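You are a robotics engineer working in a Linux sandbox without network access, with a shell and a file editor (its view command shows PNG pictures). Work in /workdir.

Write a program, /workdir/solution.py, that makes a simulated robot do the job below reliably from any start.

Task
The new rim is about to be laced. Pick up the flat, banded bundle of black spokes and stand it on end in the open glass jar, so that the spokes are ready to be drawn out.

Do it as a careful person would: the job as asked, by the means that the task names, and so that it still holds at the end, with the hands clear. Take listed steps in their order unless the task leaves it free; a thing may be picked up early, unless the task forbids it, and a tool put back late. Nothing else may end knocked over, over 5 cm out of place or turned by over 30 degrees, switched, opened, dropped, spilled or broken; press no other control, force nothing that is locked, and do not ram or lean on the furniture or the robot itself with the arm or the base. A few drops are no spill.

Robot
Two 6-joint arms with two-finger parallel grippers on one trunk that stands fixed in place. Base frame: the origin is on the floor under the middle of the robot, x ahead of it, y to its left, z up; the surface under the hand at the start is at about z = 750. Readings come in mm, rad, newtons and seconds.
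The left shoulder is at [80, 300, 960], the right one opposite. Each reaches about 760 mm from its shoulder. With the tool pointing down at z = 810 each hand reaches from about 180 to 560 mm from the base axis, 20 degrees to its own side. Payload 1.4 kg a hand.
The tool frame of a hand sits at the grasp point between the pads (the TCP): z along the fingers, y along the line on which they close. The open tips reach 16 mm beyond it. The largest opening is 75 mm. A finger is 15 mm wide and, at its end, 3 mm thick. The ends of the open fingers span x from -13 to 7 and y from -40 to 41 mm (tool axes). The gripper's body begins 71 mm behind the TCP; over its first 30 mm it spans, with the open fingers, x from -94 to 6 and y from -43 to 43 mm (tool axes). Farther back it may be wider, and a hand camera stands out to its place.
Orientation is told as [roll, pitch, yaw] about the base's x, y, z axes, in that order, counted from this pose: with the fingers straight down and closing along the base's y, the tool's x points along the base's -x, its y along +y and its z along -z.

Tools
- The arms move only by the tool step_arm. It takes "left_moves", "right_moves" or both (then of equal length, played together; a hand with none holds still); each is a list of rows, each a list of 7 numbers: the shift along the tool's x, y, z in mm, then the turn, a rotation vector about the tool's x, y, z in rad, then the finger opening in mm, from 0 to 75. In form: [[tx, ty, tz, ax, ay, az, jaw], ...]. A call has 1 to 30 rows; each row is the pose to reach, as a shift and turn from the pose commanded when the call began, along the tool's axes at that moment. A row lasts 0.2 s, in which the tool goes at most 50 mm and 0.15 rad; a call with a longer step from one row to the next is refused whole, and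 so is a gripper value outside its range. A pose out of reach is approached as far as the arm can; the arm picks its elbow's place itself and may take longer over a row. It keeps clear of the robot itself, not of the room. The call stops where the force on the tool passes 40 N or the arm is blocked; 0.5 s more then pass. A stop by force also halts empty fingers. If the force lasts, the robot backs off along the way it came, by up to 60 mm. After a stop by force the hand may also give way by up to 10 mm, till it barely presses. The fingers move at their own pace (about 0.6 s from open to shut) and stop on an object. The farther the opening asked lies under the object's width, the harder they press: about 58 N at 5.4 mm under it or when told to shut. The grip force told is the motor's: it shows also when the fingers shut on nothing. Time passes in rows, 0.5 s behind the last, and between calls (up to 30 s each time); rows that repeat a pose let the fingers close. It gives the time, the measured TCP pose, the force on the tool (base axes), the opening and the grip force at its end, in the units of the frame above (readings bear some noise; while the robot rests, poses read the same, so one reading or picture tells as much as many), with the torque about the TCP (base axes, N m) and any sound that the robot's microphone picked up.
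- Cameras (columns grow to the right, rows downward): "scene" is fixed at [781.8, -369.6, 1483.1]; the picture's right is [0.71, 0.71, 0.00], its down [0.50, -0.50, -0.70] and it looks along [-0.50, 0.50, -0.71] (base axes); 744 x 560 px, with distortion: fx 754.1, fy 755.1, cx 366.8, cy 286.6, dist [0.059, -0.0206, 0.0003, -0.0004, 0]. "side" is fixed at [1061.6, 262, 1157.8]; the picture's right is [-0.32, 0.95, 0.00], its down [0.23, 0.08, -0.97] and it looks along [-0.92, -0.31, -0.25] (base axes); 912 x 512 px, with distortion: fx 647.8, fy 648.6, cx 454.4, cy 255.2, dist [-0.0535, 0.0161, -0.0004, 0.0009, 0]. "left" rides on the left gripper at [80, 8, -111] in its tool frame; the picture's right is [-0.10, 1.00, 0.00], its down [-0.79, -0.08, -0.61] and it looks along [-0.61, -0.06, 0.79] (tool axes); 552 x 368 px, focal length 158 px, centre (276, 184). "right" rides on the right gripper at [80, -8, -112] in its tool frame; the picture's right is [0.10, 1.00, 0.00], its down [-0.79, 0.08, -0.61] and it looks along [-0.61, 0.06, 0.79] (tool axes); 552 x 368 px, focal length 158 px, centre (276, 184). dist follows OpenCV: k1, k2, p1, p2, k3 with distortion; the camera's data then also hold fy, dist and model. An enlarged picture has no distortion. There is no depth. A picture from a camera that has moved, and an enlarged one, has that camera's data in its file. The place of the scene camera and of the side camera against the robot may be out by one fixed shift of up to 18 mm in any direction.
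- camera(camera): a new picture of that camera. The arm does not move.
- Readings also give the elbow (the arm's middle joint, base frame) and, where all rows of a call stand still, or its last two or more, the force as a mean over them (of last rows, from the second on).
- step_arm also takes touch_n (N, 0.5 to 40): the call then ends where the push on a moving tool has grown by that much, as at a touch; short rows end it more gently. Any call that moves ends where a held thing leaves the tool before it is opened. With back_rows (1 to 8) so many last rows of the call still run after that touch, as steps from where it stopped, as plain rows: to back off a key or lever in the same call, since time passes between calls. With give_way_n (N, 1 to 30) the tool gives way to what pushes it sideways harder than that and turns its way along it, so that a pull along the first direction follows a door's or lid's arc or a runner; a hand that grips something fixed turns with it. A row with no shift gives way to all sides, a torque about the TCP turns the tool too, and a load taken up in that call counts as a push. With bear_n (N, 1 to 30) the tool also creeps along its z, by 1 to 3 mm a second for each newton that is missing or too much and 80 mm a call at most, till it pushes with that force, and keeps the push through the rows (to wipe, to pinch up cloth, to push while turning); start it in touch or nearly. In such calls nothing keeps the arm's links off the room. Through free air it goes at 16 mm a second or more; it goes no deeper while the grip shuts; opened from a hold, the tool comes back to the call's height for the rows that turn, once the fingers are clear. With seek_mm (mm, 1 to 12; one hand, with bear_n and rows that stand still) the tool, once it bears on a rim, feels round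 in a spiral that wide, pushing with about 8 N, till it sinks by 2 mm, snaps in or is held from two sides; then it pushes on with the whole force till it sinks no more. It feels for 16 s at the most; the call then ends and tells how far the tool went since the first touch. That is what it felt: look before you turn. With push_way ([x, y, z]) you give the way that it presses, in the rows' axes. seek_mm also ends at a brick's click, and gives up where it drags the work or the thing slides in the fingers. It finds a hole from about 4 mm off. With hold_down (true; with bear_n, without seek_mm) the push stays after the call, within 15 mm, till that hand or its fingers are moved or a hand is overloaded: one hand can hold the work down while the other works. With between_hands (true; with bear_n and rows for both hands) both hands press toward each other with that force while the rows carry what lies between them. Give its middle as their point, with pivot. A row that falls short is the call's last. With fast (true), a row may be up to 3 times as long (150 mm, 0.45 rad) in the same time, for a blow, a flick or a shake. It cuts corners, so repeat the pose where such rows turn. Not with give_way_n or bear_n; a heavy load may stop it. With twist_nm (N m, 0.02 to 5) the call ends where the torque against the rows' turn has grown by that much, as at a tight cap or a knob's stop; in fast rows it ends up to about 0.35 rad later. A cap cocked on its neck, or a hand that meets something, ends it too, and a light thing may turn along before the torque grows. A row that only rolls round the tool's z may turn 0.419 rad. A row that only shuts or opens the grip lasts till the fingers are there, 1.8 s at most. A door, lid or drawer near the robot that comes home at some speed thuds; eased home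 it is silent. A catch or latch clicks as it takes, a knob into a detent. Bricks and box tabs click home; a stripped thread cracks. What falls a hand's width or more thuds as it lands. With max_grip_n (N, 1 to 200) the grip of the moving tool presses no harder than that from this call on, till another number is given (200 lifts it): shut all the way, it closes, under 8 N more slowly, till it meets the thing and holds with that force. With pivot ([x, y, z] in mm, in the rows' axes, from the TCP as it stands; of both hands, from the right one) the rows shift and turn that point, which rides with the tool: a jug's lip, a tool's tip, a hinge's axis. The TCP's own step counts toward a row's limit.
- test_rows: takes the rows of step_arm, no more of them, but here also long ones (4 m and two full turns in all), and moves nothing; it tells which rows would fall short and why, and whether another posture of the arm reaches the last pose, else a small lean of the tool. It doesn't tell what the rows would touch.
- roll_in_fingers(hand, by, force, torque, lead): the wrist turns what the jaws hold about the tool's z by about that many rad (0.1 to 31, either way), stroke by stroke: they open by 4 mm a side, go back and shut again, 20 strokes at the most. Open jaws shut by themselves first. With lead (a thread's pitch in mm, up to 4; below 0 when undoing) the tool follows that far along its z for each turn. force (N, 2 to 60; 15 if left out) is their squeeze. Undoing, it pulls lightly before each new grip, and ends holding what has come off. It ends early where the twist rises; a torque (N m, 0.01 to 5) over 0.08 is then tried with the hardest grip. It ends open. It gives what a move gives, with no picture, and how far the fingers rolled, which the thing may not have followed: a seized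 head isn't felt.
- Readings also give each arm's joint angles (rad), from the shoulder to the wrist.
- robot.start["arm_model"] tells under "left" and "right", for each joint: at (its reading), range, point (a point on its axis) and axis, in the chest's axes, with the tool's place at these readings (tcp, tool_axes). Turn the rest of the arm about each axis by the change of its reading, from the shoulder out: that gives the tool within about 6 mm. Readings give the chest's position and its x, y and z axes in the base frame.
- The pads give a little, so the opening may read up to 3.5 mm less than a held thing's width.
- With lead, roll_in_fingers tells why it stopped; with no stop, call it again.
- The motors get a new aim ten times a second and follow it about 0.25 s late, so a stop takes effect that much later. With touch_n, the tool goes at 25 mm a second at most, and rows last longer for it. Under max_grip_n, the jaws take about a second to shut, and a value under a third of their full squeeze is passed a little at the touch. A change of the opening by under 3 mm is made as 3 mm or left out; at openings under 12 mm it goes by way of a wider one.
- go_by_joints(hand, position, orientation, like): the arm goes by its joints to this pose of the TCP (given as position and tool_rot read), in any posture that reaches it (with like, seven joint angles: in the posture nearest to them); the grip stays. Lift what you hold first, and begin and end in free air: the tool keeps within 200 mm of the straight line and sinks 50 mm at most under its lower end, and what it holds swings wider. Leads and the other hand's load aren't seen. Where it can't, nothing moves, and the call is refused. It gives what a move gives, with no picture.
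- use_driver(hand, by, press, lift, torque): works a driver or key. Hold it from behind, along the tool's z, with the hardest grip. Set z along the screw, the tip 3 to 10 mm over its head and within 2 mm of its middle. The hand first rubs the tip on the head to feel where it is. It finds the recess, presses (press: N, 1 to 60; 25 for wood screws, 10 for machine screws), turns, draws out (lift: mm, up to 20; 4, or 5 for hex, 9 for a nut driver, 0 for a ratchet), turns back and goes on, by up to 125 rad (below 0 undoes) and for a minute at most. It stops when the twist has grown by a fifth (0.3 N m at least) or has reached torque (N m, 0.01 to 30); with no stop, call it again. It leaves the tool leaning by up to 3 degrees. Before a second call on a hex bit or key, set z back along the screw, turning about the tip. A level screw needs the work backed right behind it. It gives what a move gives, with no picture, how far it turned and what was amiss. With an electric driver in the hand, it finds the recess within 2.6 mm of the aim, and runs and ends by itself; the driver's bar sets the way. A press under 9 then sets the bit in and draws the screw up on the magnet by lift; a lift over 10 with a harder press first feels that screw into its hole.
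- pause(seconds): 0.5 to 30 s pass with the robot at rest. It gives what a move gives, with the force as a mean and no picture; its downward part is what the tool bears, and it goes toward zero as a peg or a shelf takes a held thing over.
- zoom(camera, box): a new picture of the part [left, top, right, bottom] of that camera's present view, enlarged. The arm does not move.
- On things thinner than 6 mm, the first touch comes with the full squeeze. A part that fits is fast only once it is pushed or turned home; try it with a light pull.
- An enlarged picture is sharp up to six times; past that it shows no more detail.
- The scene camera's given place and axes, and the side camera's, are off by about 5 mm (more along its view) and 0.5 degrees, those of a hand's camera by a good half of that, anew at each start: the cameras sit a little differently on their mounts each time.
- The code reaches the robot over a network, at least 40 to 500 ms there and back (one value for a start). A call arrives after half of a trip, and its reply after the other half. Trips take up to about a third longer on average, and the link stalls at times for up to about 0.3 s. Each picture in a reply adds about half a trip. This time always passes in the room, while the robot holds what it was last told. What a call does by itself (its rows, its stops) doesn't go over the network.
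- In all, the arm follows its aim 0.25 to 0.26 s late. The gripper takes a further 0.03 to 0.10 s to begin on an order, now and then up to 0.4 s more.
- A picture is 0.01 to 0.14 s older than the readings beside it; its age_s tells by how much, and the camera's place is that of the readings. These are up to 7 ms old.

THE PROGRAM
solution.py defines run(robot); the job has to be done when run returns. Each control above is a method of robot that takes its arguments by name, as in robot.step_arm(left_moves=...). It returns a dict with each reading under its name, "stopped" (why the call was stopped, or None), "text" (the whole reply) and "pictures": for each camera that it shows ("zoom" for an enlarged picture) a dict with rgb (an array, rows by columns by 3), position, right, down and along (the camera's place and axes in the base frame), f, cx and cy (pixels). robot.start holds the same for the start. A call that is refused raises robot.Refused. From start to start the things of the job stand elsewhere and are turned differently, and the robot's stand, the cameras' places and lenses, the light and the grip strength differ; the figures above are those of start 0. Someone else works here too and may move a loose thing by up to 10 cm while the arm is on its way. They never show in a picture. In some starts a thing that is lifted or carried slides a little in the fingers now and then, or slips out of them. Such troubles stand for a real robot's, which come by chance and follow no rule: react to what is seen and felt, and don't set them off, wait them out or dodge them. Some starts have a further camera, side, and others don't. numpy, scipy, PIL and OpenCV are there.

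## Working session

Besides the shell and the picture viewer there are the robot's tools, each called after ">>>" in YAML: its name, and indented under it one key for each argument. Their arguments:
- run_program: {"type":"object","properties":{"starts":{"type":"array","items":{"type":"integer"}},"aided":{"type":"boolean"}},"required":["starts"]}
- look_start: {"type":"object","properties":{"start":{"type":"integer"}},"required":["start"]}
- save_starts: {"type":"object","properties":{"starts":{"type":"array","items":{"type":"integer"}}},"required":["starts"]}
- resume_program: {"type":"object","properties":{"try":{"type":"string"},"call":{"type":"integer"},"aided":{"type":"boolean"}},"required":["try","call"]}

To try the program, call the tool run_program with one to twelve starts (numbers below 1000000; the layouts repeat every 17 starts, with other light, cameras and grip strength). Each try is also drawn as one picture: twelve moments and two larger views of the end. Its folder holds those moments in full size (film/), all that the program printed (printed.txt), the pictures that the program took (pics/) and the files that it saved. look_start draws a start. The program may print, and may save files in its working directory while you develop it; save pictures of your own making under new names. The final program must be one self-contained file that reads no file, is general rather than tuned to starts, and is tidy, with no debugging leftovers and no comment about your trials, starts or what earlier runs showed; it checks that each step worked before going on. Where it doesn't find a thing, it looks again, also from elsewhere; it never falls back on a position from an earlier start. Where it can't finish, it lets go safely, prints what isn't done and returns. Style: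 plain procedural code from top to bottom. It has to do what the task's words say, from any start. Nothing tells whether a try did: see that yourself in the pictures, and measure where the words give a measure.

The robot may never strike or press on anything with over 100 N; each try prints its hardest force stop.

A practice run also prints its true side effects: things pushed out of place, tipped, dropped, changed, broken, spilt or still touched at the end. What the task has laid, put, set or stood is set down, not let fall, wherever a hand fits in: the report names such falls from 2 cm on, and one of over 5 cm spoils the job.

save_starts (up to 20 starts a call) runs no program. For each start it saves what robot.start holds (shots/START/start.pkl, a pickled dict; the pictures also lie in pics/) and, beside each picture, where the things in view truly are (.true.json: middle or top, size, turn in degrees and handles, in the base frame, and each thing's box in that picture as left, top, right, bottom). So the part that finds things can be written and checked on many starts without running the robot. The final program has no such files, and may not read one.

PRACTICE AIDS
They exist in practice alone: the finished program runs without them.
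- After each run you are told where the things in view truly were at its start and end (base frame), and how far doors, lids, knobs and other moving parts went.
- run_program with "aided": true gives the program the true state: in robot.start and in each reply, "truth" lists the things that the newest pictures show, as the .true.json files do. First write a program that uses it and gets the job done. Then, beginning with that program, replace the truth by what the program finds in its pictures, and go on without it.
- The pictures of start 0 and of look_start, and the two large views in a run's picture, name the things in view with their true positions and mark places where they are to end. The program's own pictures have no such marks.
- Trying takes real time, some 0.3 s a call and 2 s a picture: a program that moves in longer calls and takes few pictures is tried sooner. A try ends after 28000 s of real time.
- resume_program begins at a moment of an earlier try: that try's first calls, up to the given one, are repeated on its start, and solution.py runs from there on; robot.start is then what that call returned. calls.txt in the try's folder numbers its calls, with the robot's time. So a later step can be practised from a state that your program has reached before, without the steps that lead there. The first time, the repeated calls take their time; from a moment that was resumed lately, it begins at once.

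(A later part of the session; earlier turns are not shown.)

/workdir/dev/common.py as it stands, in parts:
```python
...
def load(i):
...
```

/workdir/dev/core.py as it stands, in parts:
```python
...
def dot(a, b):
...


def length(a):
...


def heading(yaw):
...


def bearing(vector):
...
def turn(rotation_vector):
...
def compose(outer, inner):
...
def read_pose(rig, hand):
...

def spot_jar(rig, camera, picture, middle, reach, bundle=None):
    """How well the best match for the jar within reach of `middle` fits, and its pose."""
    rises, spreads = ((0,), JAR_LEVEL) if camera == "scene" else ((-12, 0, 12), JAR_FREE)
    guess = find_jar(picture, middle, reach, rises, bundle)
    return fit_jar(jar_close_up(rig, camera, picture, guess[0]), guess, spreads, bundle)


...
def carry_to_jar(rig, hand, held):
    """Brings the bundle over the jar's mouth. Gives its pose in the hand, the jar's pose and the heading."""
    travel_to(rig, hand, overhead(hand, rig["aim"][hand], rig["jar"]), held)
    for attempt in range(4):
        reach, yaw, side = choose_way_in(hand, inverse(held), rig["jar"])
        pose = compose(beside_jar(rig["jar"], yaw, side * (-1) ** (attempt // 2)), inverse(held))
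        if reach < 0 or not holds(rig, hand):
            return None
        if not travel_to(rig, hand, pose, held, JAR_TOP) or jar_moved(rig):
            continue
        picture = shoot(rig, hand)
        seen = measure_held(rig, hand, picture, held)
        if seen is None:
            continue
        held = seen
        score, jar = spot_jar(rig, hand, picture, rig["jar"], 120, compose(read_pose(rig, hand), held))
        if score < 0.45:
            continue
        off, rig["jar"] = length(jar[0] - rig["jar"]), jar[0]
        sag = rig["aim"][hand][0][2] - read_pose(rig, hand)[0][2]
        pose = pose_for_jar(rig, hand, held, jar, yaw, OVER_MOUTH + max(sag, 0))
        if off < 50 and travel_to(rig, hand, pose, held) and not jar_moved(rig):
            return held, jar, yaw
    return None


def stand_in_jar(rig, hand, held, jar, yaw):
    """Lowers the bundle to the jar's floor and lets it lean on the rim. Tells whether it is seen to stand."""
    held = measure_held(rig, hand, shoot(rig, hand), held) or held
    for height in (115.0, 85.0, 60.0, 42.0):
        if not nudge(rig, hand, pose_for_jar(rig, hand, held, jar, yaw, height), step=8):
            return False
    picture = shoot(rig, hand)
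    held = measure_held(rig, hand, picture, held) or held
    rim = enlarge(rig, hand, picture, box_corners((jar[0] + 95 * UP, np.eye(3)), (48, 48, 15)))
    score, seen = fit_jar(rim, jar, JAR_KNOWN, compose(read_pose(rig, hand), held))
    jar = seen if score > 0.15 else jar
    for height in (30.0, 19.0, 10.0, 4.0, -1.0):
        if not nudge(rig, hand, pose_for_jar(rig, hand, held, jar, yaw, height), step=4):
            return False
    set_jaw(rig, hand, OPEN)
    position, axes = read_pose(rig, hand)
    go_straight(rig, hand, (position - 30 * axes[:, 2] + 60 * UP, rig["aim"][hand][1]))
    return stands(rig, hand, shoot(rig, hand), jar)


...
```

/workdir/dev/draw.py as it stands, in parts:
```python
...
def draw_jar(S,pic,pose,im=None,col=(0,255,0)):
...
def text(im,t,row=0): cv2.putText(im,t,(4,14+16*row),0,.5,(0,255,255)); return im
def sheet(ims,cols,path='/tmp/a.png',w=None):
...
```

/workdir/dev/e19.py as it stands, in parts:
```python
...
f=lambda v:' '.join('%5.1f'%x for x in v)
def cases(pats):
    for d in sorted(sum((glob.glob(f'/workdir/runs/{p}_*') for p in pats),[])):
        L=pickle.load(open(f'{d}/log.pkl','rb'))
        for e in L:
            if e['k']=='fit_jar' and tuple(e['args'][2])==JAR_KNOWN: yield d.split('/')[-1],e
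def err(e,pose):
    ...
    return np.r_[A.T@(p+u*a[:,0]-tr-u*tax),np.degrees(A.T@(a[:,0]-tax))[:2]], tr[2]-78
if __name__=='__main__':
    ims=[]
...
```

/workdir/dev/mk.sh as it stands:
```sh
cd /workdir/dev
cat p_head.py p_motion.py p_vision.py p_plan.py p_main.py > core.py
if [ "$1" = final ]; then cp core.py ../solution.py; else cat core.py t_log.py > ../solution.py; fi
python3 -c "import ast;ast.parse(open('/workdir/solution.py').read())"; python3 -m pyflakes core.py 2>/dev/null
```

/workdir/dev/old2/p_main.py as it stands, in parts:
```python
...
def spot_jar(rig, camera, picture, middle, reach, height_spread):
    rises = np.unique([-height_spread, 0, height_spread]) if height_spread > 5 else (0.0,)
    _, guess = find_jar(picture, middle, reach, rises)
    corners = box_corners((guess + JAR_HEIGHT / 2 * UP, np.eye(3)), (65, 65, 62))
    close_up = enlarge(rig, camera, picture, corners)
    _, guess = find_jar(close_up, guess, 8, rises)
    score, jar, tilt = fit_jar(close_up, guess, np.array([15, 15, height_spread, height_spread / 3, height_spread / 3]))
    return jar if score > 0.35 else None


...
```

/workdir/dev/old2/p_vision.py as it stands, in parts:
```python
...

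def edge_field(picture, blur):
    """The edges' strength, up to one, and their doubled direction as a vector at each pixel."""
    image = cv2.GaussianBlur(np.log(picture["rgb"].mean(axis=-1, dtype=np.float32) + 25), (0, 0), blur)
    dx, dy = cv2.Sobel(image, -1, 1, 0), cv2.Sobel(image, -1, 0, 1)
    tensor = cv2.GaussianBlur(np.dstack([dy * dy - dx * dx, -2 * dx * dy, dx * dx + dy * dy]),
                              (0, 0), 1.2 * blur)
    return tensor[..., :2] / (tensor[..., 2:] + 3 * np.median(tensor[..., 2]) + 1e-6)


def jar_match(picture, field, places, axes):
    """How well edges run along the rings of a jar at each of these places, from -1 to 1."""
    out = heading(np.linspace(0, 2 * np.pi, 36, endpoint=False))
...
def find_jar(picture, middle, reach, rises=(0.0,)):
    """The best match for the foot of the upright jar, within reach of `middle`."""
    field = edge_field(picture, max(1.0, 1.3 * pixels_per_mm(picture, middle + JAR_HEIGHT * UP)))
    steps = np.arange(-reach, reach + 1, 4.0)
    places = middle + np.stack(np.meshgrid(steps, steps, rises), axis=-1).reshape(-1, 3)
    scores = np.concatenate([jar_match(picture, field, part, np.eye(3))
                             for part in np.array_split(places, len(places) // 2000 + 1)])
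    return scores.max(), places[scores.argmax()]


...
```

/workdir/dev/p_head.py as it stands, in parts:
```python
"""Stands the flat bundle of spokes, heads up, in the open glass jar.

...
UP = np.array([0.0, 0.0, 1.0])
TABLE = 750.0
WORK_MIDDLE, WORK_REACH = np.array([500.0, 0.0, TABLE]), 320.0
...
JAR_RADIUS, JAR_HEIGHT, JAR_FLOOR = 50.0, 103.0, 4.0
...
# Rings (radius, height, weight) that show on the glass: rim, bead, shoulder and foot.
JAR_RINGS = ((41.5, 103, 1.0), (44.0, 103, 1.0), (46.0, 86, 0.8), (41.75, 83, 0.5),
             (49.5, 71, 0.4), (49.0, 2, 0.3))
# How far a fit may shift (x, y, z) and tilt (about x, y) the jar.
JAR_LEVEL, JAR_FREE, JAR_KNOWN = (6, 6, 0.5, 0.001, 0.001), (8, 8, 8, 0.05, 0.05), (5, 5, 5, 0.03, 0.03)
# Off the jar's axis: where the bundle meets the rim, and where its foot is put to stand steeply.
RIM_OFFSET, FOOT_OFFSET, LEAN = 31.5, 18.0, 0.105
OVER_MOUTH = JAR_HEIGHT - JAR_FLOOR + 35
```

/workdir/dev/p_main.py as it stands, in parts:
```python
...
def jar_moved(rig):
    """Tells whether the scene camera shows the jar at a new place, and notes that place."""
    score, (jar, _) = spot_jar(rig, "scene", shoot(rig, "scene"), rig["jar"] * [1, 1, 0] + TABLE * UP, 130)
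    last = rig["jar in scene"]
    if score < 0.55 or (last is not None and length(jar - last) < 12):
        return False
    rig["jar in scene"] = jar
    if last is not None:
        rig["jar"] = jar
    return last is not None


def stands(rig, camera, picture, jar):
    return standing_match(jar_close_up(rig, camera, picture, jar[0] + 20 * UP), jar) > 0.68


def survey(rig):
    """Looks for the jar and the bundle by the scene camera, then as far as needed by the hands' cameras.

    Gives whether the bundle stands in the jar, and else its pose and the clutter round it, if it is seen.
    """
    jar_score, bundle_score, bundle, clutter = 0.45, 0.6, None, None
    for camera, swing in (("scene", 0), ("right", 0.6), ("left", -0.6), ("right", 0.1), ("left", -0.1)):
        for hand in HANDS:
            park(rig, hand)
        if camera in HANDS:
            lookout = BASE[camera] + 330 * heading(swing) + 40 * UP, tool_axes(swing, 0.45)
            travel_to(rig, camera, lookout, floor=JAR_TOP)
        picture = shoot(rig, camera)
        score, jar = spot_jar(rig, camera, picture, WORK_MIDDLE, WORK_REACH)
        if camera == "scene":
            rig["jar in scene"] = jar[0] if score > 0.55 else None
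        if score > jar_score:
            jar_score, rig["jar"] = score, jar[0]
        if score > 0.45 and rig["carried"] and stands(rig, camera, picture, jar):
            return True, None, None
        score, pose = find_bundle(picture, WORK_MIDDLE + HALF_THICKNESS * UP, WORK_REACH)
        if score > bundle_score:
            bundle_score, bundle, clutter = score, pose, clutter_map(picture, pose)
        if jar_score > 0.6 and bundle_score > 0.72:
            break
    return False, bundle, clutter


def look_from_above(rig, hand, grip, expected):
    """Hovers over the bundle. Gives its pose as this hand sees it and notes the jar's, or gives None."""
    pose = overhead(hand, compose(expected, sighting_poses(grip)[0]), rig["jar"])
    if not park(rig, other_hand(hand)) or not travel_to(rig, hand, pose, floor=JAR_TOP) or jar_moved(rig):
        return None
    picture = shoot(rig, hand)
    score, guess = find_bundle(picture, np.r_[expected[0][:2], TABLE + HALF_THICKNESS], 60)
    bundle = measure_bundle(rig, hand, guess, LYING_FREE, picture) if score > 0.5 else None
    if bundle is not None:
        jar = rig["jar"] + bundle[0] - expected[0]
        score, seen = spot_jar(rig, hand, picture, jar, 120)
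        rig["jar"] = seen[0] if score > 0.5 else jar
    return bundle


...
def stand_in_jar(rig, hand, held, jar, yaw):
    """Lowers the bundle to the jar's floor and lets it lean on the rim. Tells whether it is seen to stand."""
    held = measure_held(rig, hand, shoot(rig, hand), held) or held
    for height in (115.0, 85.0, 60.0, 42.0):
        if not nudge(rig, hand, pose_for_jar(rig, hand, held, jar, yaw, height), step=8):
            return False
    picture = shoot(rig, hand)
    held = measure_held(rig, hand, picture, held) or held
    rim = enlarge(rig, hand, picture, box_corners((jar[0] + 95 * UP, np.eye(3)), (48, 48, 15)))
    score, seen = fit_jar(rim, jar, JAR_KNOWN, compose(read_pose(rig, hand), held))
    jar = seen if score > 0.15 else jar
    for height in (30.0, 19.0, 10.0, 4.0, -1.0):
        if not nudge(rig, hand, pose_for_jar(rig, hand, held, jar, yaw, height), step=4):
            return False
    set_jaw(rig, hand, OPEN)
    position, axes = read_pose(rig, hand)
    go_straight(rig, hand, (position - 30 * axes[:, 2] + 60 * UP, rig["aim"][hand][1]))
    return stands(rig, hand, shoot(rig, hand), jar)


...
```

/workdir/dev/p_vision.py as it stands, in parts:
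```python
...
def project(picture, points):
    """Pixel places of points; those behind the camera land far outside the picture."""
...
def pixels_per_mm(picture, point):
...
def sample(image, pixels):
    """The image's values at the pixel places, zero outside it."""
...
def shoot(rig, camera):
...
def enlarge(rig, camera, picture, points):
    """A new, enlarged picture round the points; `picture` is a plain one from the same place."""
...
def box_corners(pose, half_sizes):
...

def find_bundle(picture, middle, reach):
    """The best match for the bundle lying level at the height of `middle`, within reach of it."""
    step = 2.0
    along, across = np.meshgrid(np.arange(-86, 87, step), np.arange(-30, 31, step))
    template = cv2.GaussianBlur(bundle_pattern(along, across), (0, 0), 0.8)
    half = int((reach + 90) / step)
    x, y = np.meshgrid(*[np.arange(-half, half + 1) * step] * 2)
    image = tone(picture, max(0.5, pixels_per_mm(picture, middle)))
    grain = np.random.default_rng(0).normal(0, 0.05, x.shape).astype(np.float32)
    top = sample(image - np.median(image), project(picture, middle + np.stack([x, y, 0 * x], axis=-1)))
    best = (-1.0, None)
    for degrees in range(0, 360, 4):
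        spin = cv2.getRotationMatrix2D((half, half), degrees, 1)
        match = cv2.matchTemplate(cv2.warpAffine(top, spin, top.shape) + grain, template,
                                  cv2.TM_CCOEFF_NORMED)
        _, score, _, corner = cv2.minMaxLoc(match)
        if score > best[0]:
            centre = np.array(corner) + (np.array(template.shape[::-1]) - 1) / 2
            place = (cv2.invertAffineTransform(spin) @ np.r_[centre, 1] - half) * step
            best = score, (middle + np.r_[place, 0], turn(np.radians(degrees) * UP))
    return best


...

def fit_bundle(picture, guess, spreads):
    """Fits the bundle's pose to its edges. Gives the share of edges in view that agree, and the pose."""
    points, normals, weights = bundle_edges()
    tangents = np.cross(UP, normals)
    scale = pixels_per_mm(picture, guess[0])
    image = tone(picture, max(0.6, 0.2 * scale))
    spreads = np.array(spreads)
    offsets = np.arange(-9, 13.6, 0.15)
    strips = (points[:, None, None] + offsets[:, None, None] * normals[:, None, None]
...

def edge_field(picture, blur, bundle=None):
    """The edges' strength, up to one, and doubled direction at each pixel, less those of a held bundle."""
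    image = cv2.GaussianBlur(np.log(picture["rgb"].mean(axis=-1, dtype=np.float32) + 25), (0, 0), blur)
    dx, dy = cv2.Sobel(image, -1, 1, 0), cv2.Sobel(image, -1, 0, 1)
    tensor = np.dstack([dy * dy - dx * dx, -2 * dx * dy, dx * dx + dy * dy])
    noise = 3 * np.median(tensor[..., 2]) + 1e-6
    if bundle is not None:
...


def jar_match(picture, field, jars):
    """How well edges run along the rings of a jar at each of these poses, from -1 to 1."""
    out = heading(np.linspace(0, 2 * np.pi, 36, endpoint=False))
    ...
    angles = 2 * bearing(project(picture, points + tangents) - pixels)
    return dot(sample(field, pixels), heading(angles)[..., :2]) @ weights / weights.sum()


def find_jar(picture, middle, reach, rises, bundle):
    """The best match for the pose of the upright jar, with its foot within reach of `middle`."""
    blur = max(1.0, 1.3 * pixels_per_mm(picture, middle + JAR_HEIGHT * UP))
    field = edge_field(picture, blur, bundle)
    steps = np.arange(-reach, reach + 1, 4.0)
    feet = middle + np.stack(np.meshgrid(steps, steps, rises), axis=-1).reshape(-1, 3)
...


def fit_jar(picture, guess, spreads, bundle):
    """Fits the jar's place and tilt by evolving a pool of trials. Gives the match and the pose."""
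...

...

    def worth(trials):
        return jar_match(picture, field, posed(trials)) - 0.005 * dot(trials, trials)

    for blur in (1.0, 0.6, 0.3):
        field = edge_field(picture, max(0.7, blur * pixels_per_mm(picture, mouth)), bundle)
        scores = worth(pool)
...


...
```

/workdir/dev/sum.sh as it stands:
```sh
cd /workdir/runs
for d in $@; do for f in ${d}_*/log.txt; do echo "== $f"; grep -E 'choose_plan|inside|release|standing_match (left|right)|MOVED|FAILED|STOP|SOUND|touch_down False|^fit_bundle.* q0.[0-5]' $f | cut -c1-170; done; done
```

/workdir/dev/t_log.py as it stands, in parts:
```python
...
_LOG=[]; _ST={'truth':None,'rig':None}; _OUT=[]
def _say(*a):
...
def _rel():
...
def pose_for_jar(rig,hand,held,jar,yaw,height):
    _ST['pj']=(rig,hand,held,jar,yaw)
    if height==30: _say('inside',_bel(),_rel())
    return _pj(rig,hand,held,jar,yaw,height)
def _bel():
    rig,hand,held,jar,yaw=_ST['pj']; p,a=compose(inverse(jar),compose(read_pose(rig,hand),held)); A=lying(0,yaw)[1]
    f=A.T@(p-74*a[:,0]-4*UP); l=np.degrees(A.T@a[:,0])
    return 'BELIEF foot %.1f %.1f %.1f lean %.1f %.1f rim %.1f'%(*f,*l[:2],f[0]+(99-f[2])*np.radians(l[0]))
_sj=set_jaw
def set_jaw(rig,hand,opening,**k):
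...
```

View /tmp/a.png

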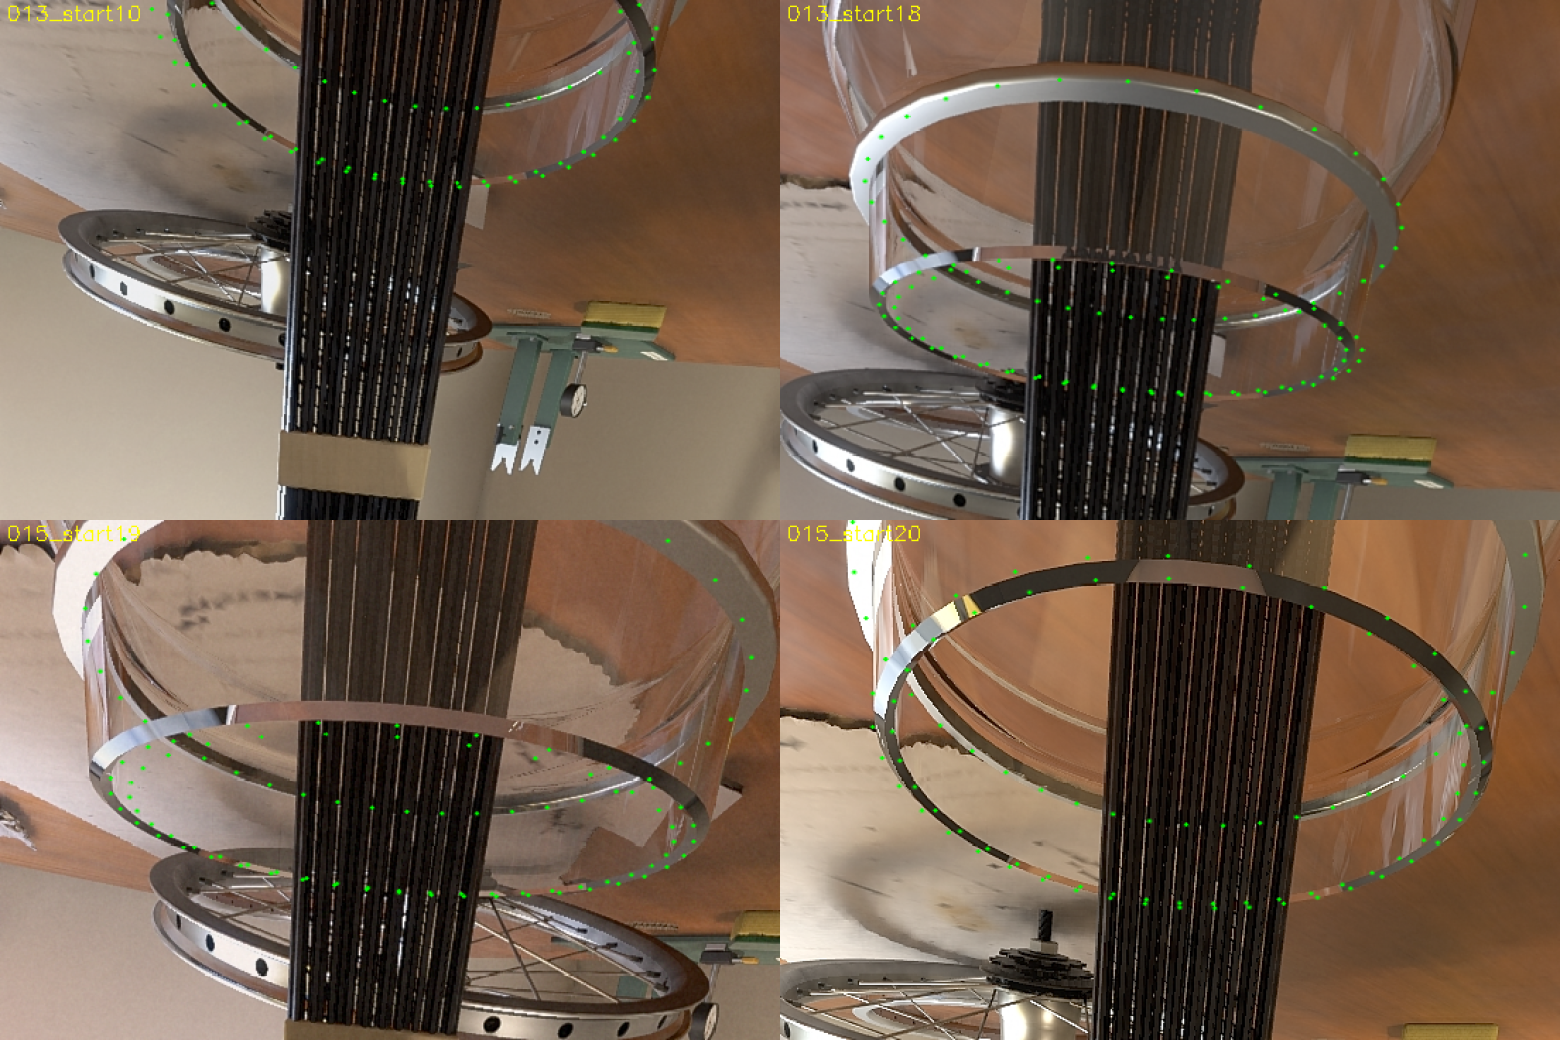

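```bash
cd /workdir/dev; cat > e20.py <<'EOF'
from e19 import *
import time
def tensor_field(picture, blur):
    image = cv2.GaussianBlur(np.log(picture["rgb"].astype(np.float32) + 25), (0, 0), blur)
    dx, dy = cv2.Sobel(image, -1, 1, 0), cv2.Sobel(image, -1, 0, 1)
    t=np.dstack([(dy * dy - dx * dx).sum(-1), (-2 * dx * dy).sum(-1), (dx * dx + dy * dy).sum(-1)])
    return t
def match(picture, t, noise, jars, rings, n, mode):
    out = heading(np.linspace(0, 2 * np.pi, n, endpoint=False))
    back = np.swapaxes(jars[1], -1, -2)
    P = np.vstack([radius * out + height * UP for radius, height, _ in rings])
    points = jars[0][:, None] + P @ back
    tangents = np.tile(np.cross(UP, out), (len(rings), 1)) @ back
    weights = np.repeat([weight for _, _, weight in rings], len(out))
    pixels = project(picture, points)
    d=project(picture, points + tangents) - pixels
    v=sample(t,pixels)
    al=dot(v[...,:2], heading(2*bearing(d))[..., :2])/(v[...,2]+noise)
    if 'c' in mode: al=al.clip(0)
    if 's' in mode: al=al*abs(al)
    if 'l' in mode: al=al*length(d)/pixels_per_mm(picture,jars[0][0]+103*UP)
    return al @ weights / weights.clip(0).sum()
def fit(picture, guess, spreads, rings, blurs, k, mode, N=400, it=14,n=48):
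    mouth = guess[0] + JAR_HEIGHT * guess[1][:, 2]
    rng = np.random.default_rng(0)
    pool = rng.normal(0, 1, (N, 5))
    def posed(trials):
        changes = trials * spreads
        axes = turn(np.c_[changes[:, 3:], np.zeros(len(trials))]) @ guess[1]
        return mouth + changes[:, :3] - JAR_HEIGHT * axes[..., 2], axes
    def worth(trials): return match(picture, t, noise, posed(trials),rings,n,mode) - 0.002 * dot(trials, trials)
    for blur in blurs:
        b=max(0.7, blur * pixels_per_mm(picture, mouth))
        t = tensor_field(picture, b); noise=k*np.median(t[...,2]); t=cv2.GaussianBlur(t,(0,0),(0.5 if 'f' in mode else 1.2)*b)
        scores = worth(pool)
        for _ in range(it):
            leaders = pool[rng.choice(np.argsort(-scores)[:N//10], len(pool))]
            trials = leaders + rng.uniform(0.1, 0.7, (len(pool), 1)) * (pool - rng.permutation(pool))
            trial_scores = worth(trials)
            better = trial_scores > scores
            pool[better], scores[better] = trials[better], trial_scores[better]
    feet, axes = posed(pool)
    return scores.max(), (feet[scores.argmax()], axes[scores.argmax()])
R6=JAR_RINGS
if __name__=='__main__':
  C=list(cases(['013','015']))
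  RB=((41.5,103,1),(44,103,1),(42.75,103,-.7),(44,88.5,.6),(47,86,.6))
  RC=((41.5,103,1),(44,103,1),(44,88.5,.6),(47,86,.6))
  for name,cfg in dict(a=(R6,(1,.6,.3),3,'c'),b=(R6,(.6,.3,.2),10,'cl'),c=(RB,(.6,.3,.2),10,'clf'),d=(RC,(.6,.3,.2),10,'clf'),e=(RC[:2],(.6,.3,.2),10,'clf'),f=(RC,(.6,.3,.2),30,'clf')).items():
    t0=time.time(); R=[fit(*e['args'][:3],*cfg) for d,e in C]; E=np.array([err(e,r[1])[0] for (d,e),r in zip(C,R)])
    print(name,'q %.2f'%np.mean([r[0] for r in R]),f(E[:,0]),'| mean',f(E.mean(0)),'sd',f(E.std(0)),'%.1fs'%((time.time()-t0)/len(C)))
EOF
python3 e20.py
```

```text
a q 0.37   0.3   2.0   2.3  -0.2   0.7   0.8   0.9   2.3  -0.6   2.1 | mean   1.1  -0.1  -0.2   1.4  -0.1 sd   1.0   0.5   0.6   0.7   0.3 1.6s
b q 0.27  -0.8   3.3   2.0  -3.0   1.4   0.2  -1.4   2.2   0.1   2.7 | mean   0.7   0.0   0.3   1.1  -0.2 sd   1.9   0.5   0.8   0.7   0.3 1.8s
c q 0.30  -1.3   0.9   1.7   8.3   0.9  -0.0   1.7   1.4  -1.0   1.0 | mean   1.4  -0.2   1.9   0.8  -0.0 sd   2.5   0.3   4.0   0.6   0.2 1.5s
d q 0.34  -0.7   0.9   1.8   7.8   0.7  -0.0   2.0   1.5  -1.0   1.0 | mean   1.4  -0.2   1.9   1.0   0.1 sd   2.3   0.3   4.3   0.5   0.2 1.2s
e q 0.42  -0.8   7.4   1.6   6.8   1.0  -0.1   6.4   2.9  -1.4   2.6 | mean   2.6  -0.5   1.3   1.1   0.3 sd   3.1   1.2   4.8   0.5   0.7 0.7s
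f q 0.26  -1.2   0.9   1.8   1.4   0.9  -0.2   1.9   1.2  -1.0   1.0 | mean   0.7  -0.2   0.6   0.9   0.0 sd   1.0   0.3   0.6   0.6   0.2 1.2s
```

```bash
cd /workdir/dev; cat > e21.py <<'EOF'
from e20 import *
C=list(cases(['013','015']))
R7=((41.5,103,1),(44,103,1),(44,88.5,.6),(46.5,86,.6),(41.75,83,.4),(49.5,71,.4),(49,2,.3))
for name,cfg in dict(a=(R6,(1,.6,.3),3,'c',400,14,36),a2=(R6,(1,.6,.3),8,'c',400,14,36),a3=(R7,(1,.6,.3),3,'c',400,14,36),a4=(R7,(1,.5,.25),10,'c',400,14,36),a5=(R7,(1,.5,.25),10,'cf',500,18,48),a6=(R7,(1,.5,.25),25,'cf',500,18,48)).items():
    t0=time.time(); R=[fit(*e['args'][:3],*cfg) for d,e in C]; E=np.array([err(e,r[1])[0] for (d,e),r in zip(C,R)])
    print(name,'q %.2f'%np.mean([r[0] for r in R]),f(E[:,0]),'| mean',f(E.mean(0)),'sd',f(E.std(0)),'%.1fs'%((time.time()-t0)/len(C)))
EOF
python3 e21.py
```

```text
a q 0.37  -2.1  -0.1   2.3  -0.3   1.0   0.6  -0.1   2.0  -1.3   1.3 | mean   0.3  -0.2  -0.1   1.5  -0.0 sd   1.3   0.7   0.6   0.7   0.3 0.7s
a2 q 0.31  -0.5   1.0   0.4  -0.5  -6.2   0.2  -1.3   2.1  -1.7   1.2 | mean  -0.5   0.2   0.3   1.4  -0.1 sd   2.2   0.9   1.1   0.6   0.5 0.7s
a3 q 0.37   0.3   0.9   1.8  -0.8   0.8   0.2   1.5   1.8  -0.7   1.0 | mean   0.7  -0.2   0.3   0.9   0.1 sd   0.9   0.5   0.7   0.5   0.2 0.9s
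a4 q 0.31  -1.8   1.5   1.7  -0.6   0.8   0.0   1.0   1.5  -0.1   1.1 | mean   0.5  -0.3   0.5   0.9  -0.0 sd   1.1   0.5   0.6   0.4   0.2 1.0s
a5 q 0.31  -0.8   1.3   0.9   0.6   0.7   0.2  -1.9   2.0  -0.9   1.1 | mean   0.3  -0.5   0.7   0.9   0.2 sd   1.1   0.7   0.6   0.5   0.2 2.8s
a6 q 0.25  -0.9   1.1   1.1   0.2   0.7   0.2  -1.8   3.0  -1.3   1.1 | mean   0.3  -0.4   0.7   0.8   0.1 sd   1.3   0.7   0.7   0.5   0.3 1.7s
```

```bash
cd /workdir/dev; python3 - <<'EOF'
s=open('p_head.py').read()
a=s.index('JAR_RINGS ='); b=s.index('# How far a fit may shift (x, y, z) and tilt')
s=s[:a]+'''JAR_RINGS = ((41.5, 103, 1.0), (44.0, 103, 1.0), (44.0, 88.5, 0.6), (46.5, 86, 0.6), (41.75, 83, 0.4),
             (49.5, 71, 0.4), (49.0, 2, 0.3))
'''+s[b:]
open('p_head.py','w').write(s)
s=open('p_vision.py').read()
a=s.index('def edge_field'); b=s.index('def jar_match')
s=s[:a]+'''def edge_field(picture, blur):
    """The edges' strength, up to one, and their doubled direction as a vector at each pixel."""
    image = cv2.GaussianBlur(np.log(picture["rgb"].astype(np.float32) + 25), (0, 0), blur)
    dx, dy = cv2.Sobel(image, -1, 1, 0), cv2.Sobel(image, -1, 0, 1)
    tensor = np.dstack([dot(dy, dy) - dot(dx, dx), -2 * dot(dx, dy), dot(dx, dx) + dot(dy, dy)])
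    noise = 3 * np.median(tensor[..., 2]) + 1e-6
    tensor = cv2.GaussianBlur(tensor, (0, 0), 1.2 * blur)
    return tensor[..., :2] / (tensor[..., 2:] + noise)


'''+s[b:]
s=s.replace('''def jar_match(picture, field, jars):
    """How well edges run along the rings of a jar at each of these poses, from -1 to 1."""''','''def jar_match(picture, field, jars, least=-1.0):
    """How well edges run along the rings of a jar at each of these poses, from `least` to 1."""''')
s=s.replace("heading(angles)[..., :2]) @ weights","heading(angles)[..., :2]).clip(least) @ weights")
s=s.replace("reach, rises, bundle):","reach, rises):").replace("guess, spreads, bundle):","guess, spreads):")
s=s.replace('''    blur = max(1.0, 1.3 * pixels_per_mm(picture, middle + JAR_HEIGHT * UP))
    field = edge_field(picture, blur, bundle)
''','''    field = edge_field(picture, max(1.0, 1.3 * pixels_per_mm(picture, middle + JAR_HEIGHT * UP)))
''').replace("pixels_per_mm(picture, mouth)), bundle)","pixels_per_mm(picture, mouth)))")
s=s.replace("posed(trials)) - 0.005 *","posed(trials), 0.0) - 0.002 *")
open('p_vision.py','w').write(s)
s=open('p_main.py').read()
s=s.replace("middle, reach, bundle=None):","middle, reach):").replace("reach, rises, bundle)","reach, rises)").replace("guess, spreads, bundle)","guess, spreads)")
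s=s.replace(", 120, compose(read_pose(rig, hand), held))",", 120)").replace("JAR_KNOWN, compose(read_pose(rig, hand), held))","JAR_KNOWN)")
open('p_main.py','w').write(s)
EOF
sh mk.sh; cat > e22.py <<'EOF'
from e19 import *
G={}
for d in sorted(glob.glob('/workdir/runs/013_*')+glob.glob('/workdir/runs/015_*')):
    L=pickle.load(open(f'{d}/log.pkl','rb'))
    for e in L:
        if e['k']!='fit_jar': continue
        pic,g,sp=e['args'][:3]
        T=[o for o in e['truth'] if o['name']=='glass jar']
        q,p=fit_jar(pic,g,sp)
        q2=jar_match(pic,edge_field(pic,max(.7,.3*pixels_per_mm(pic,p[0]+103*UP))),(p[0][None],p[1]))[0]
        ok=bool(T) and length(p[0]-np.r_[T[0]['centre'][:2],750])<38
        kind='inside' if tuple(sp)==JAR_KNOWN else 'scene' if e['cam']=='scene' else 'hand'
        G.setdefault((kind,ok),[]).append((int(q*100),int(q2*100)))
for k in sorted(G): print(k,' '.join('%d/%d'%x for x in sorted(G[k])))
EOF
python3 e22.py &
cat > e15.py <<'EOF'
from core import *
from common import load
out=[]
for i in range(51):
    s,t=load(i); T={}
    for c in t: T.update(t[c])
    pic=s['pictures']['scene']; jar=np.r_[T['glass jar']['centre'][:2],TABLE]
    j=find_jar(pic,WORK_MIDDLE,WORK_REACH,(0,))
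    if length(j[0]-jar)>35: out.append((i,j[0].round(),fit_jar(pic,j,JAR_LEVEL)[0]))
print('missed',out)
EOF
python3 e15.py; wait
```

```text
missed [(3, array([ 744., -236.,  750.]), np.float64(0.5571173787533408))]
('hand', np.False_) 6/3 17/14 27/18 30/31 36/28 37/37 48/45 54/58 62/62
('hand', np.True_) 16/16 20/20 36/31 54/53 56/50 73/71 73/72 73/72 74/73 76/75 77/76 77/76 77/77 78/77 78/78 79/77 79/78 80/79 81/80 84/83
('inside', np.True_) 26/13 34/17 34/21 35/25 35/26 36/24 38/25 39/26 40/26 41/28
('scene', np.False_) 17/12 21/14
('scene', np.True_) 30/25 45/41 60/58 66/55 70/65 70/65 74/68 75/68 75/69 75/73 75/75 76/75 76/76 76/76 76/76 77/68 77/72 77/77 78/72 78/76 78/77 78/78 78/78 78/78 79/75 79/79 80/80 80/80 81/80 81/81 81/81 82/81 82/81 82/81 82/81 82/81 82/82 82/82 82/82 83/82 83/82 83/82 83/82 83/82 84/81 84/83 84/83 84/83 84/83 85/85 85/85 85/85 85/85 86/85 86/86 86/86 86/86 86/86 86/86 87/87 87/87 87/87 87/87 87/87 87/87 87/87 87/87 87/87 88/87 88/87 88/87 88/88 88/88
```

```bash
cd /workdir/dev; cat > e23.py <<'EOF'
from e19 import *
ims=[]
for d in sorted(glob.glob('/workdir/runs/013_*')+glob.glob('/workdir/runs/015_*')):
    L=pickle.load(open(f'{d}/log.pkl','rb'))
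    for e in L:
        if e['k']!='fit_jar' or e['cam']=='scene' or tuple(e['args'][2])==JAR_KNOWN: continue
        pic,g,sp=e['args'][:3]
        T=[o for o in e['truth'] if o['name']=='glass jar']
        if e['res'][0]>.66 or e['res'][0]<.2: continue
        q,p=fit_jar(pic,g,sp)
        t=f"{d[-7:]} {q:.2f} "+(str((p[0]-np.r_[T[0]['centre'][:2],750]).round()) if T else 'no truth')
        ims.append(draw.text(draw.draw_jar(S,pic,p),t))
draw.sheet(ims,4,w=400)
EOF
python3 e23.py
```

```text
(no output)
```

View /tmp/a.png

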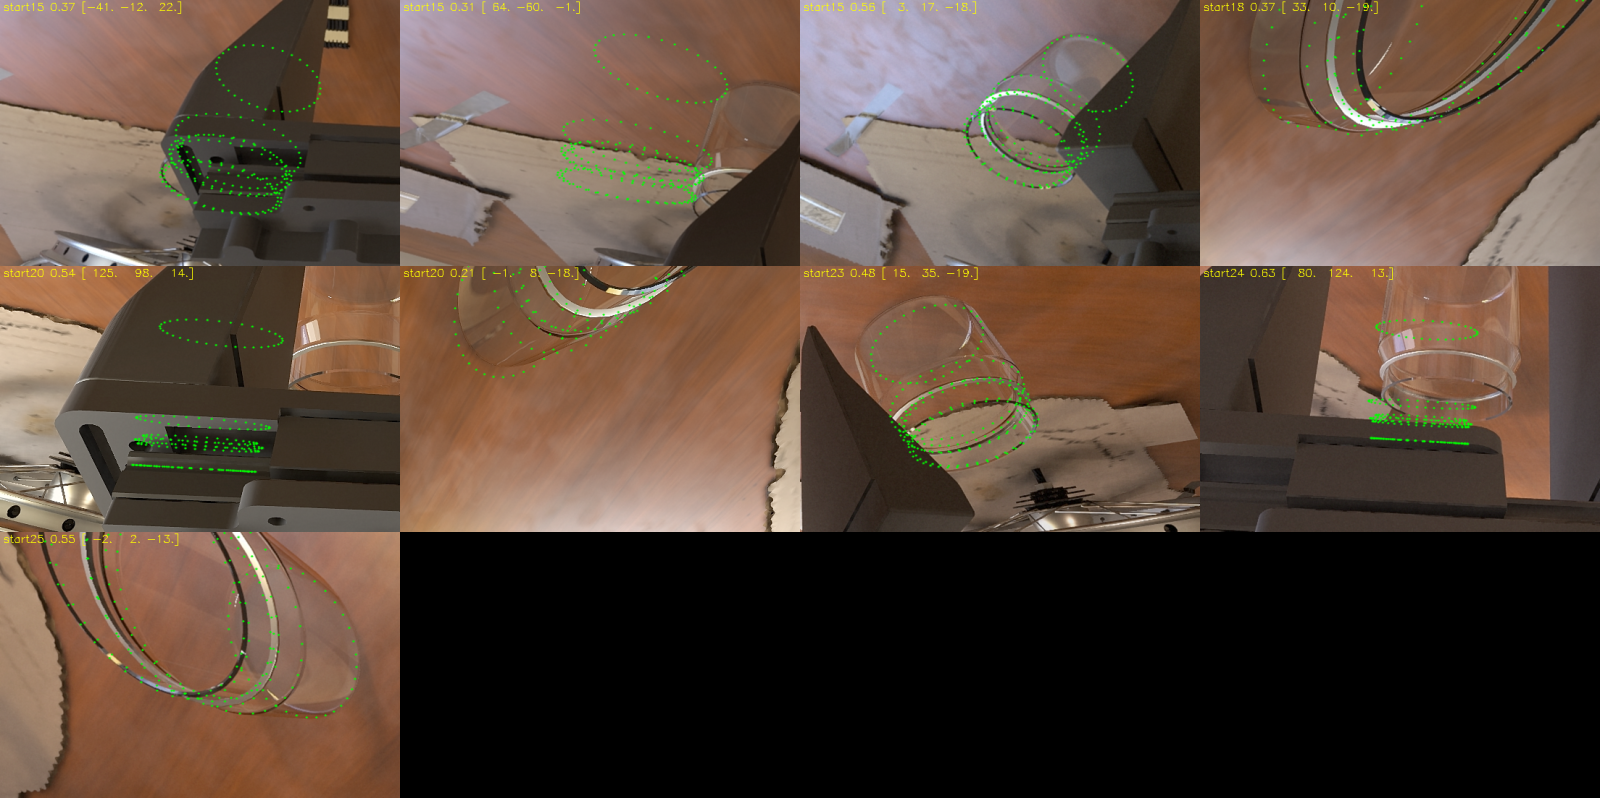

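```bash
cd /workdir/dev; python3 - <<'EOF'
s=open('p_vision.py').read()
a=s.index('def jar_match'); b=s.index('def find_jar')
s=s[:a]+'''def jar_match(picture, field, jars, strict=True):
    """How well edges run along the rings of a jar at each of these poses, up to one.

    The strict match holds crossing edges against it and gives nothing for edges that all run one way.
    """
    out = heading(np.linspace(0, 2 * np.pi, 36, endpoint=False))
    back = np.swapaxes(jars[1], -1, -2)
    points = jars[0][:, None] + np.vstack([radius * out + height * UP for radius, height, _ in JAR_RINGS]) @ back
    tangents = np.tile(np.cross(UP, out), (len(JAR_RINGS), 1)) @ back
    weights = np.repeat([weight for _, _, weight in JAR_RINGS], len(out))
    weights /= weights.sum()
    pixels = project(picture, points)
    edges = sample(field, pixels)
    rings = heading(2 * bearing(project(picture, points + tangents) - pixels))[..., :2]
    if strict:
        return dot(edges, rings) @ weights - dot(weights @ edges, weights @ rings)
    return dot(edges, rings).clip(0) @ weights


'''+s[b:]
s=s.replace("posed(trials), 0.0)","posed(trials), strict=False)")
s=s.replace('''    feet, axes = posed(pool)
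    return scores.max(), (feet[scores.argmax()], axes[scores.argmax()])
''','''    feet, axes = posed(pool[[scores.argmax()]])
    return jar_match(picture, field, (feet, axes))[0], (feet[0], axes[0])
''')
open('p_vision.py','w').write(s)
s=open('e22.py').read()
s=s.replace("(int(q*100),int(q2*100))","int(q*100)").replace("'%d/%d'%x","str(x)")
open('e22.py','w').write(s)
EOF
sh mk.sh; python3 e22.py & python3 e15.py; wait
```

```text
missed []
('hand', np.False_) 1 2 2 11 11 17 20 34 37
('hand', np.True_) 17 19 27 44 49 60 64 65 66 67 67 70 70 70 71 72 72 73 75 80
('inside', np.True_) 16 20 21 22 24 26 26 26 28 30
('scene', np.False_) 12 15
('scene', np.True_) 24 41 57 58 64 66 66 69 69 69 72 73 73 73 73 73 74 76 76 76 76 77 78 78 78 78 78 78 79 79 80 80 80 80 80 80 80 80 80 81 81 81 81 81 82 82 82 82 82 82 82 82 82 82 82 83 83 83 83 83 83 83 83 83 83 84 86 86 86 86 86 86 87
```

```bash
cd /workdir/dev; python3 - <<'EOF'
s=open('p_head.py').read()
s=s.replace('31.5, 18.0, 0.105','31.5, 17.0, 0.105')
open('p_head.py','w').write(s)
s=open('p_main.py').read()
s=s.replace("seen[0] if score > 0.5 else jar","seen[0] if score > 0.55 else jar").replace("seen if score > 0.15 else jar","seen if score > 0.1 else jar")
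s=s.replace("if score < 0.55 or (last","if score < 0.5 or (last").replace("jar[0] if score > 0.55 else None","jar[0] if score > 0.5 else None")
s=s.replace("jar) > 0.68","jar) > 0.6")
open('p_main.py','w').write(s)
s=open('t_log.py').read()
s=s.replace('''    if height==30: _say('inside',_bel(),_rel())
''','''    if height==30: _say('inside',_bel(),_rel())
    elif height<61: _say('  to',height,_bel())
    if height in (19,4) and 'truth' in rig['robot'].start:
        pic=shoot(rig,hand); rim=enlarge(rig,hand,pic,box_corners((jar[0]+85*UP,np.eye(3)),(54,54,22)))
        q,j2=fit_jar(rim,jar,(3,3,2,.01,.01)); _ST['pj']=(rig,hand,held,j2,yaw); _LOG[-1]['held']=held
        _say('trial %.2f'%q,_bel(),_rel()); _ST['pj']=(rig,hand,held,jar,yaw)
''')
open('t_log.py','w').write(s)
EOF
sed -i "s/inside|release/inside|trial|release/" sum.sh; sh mk.sh
```

```text
(no output)
```

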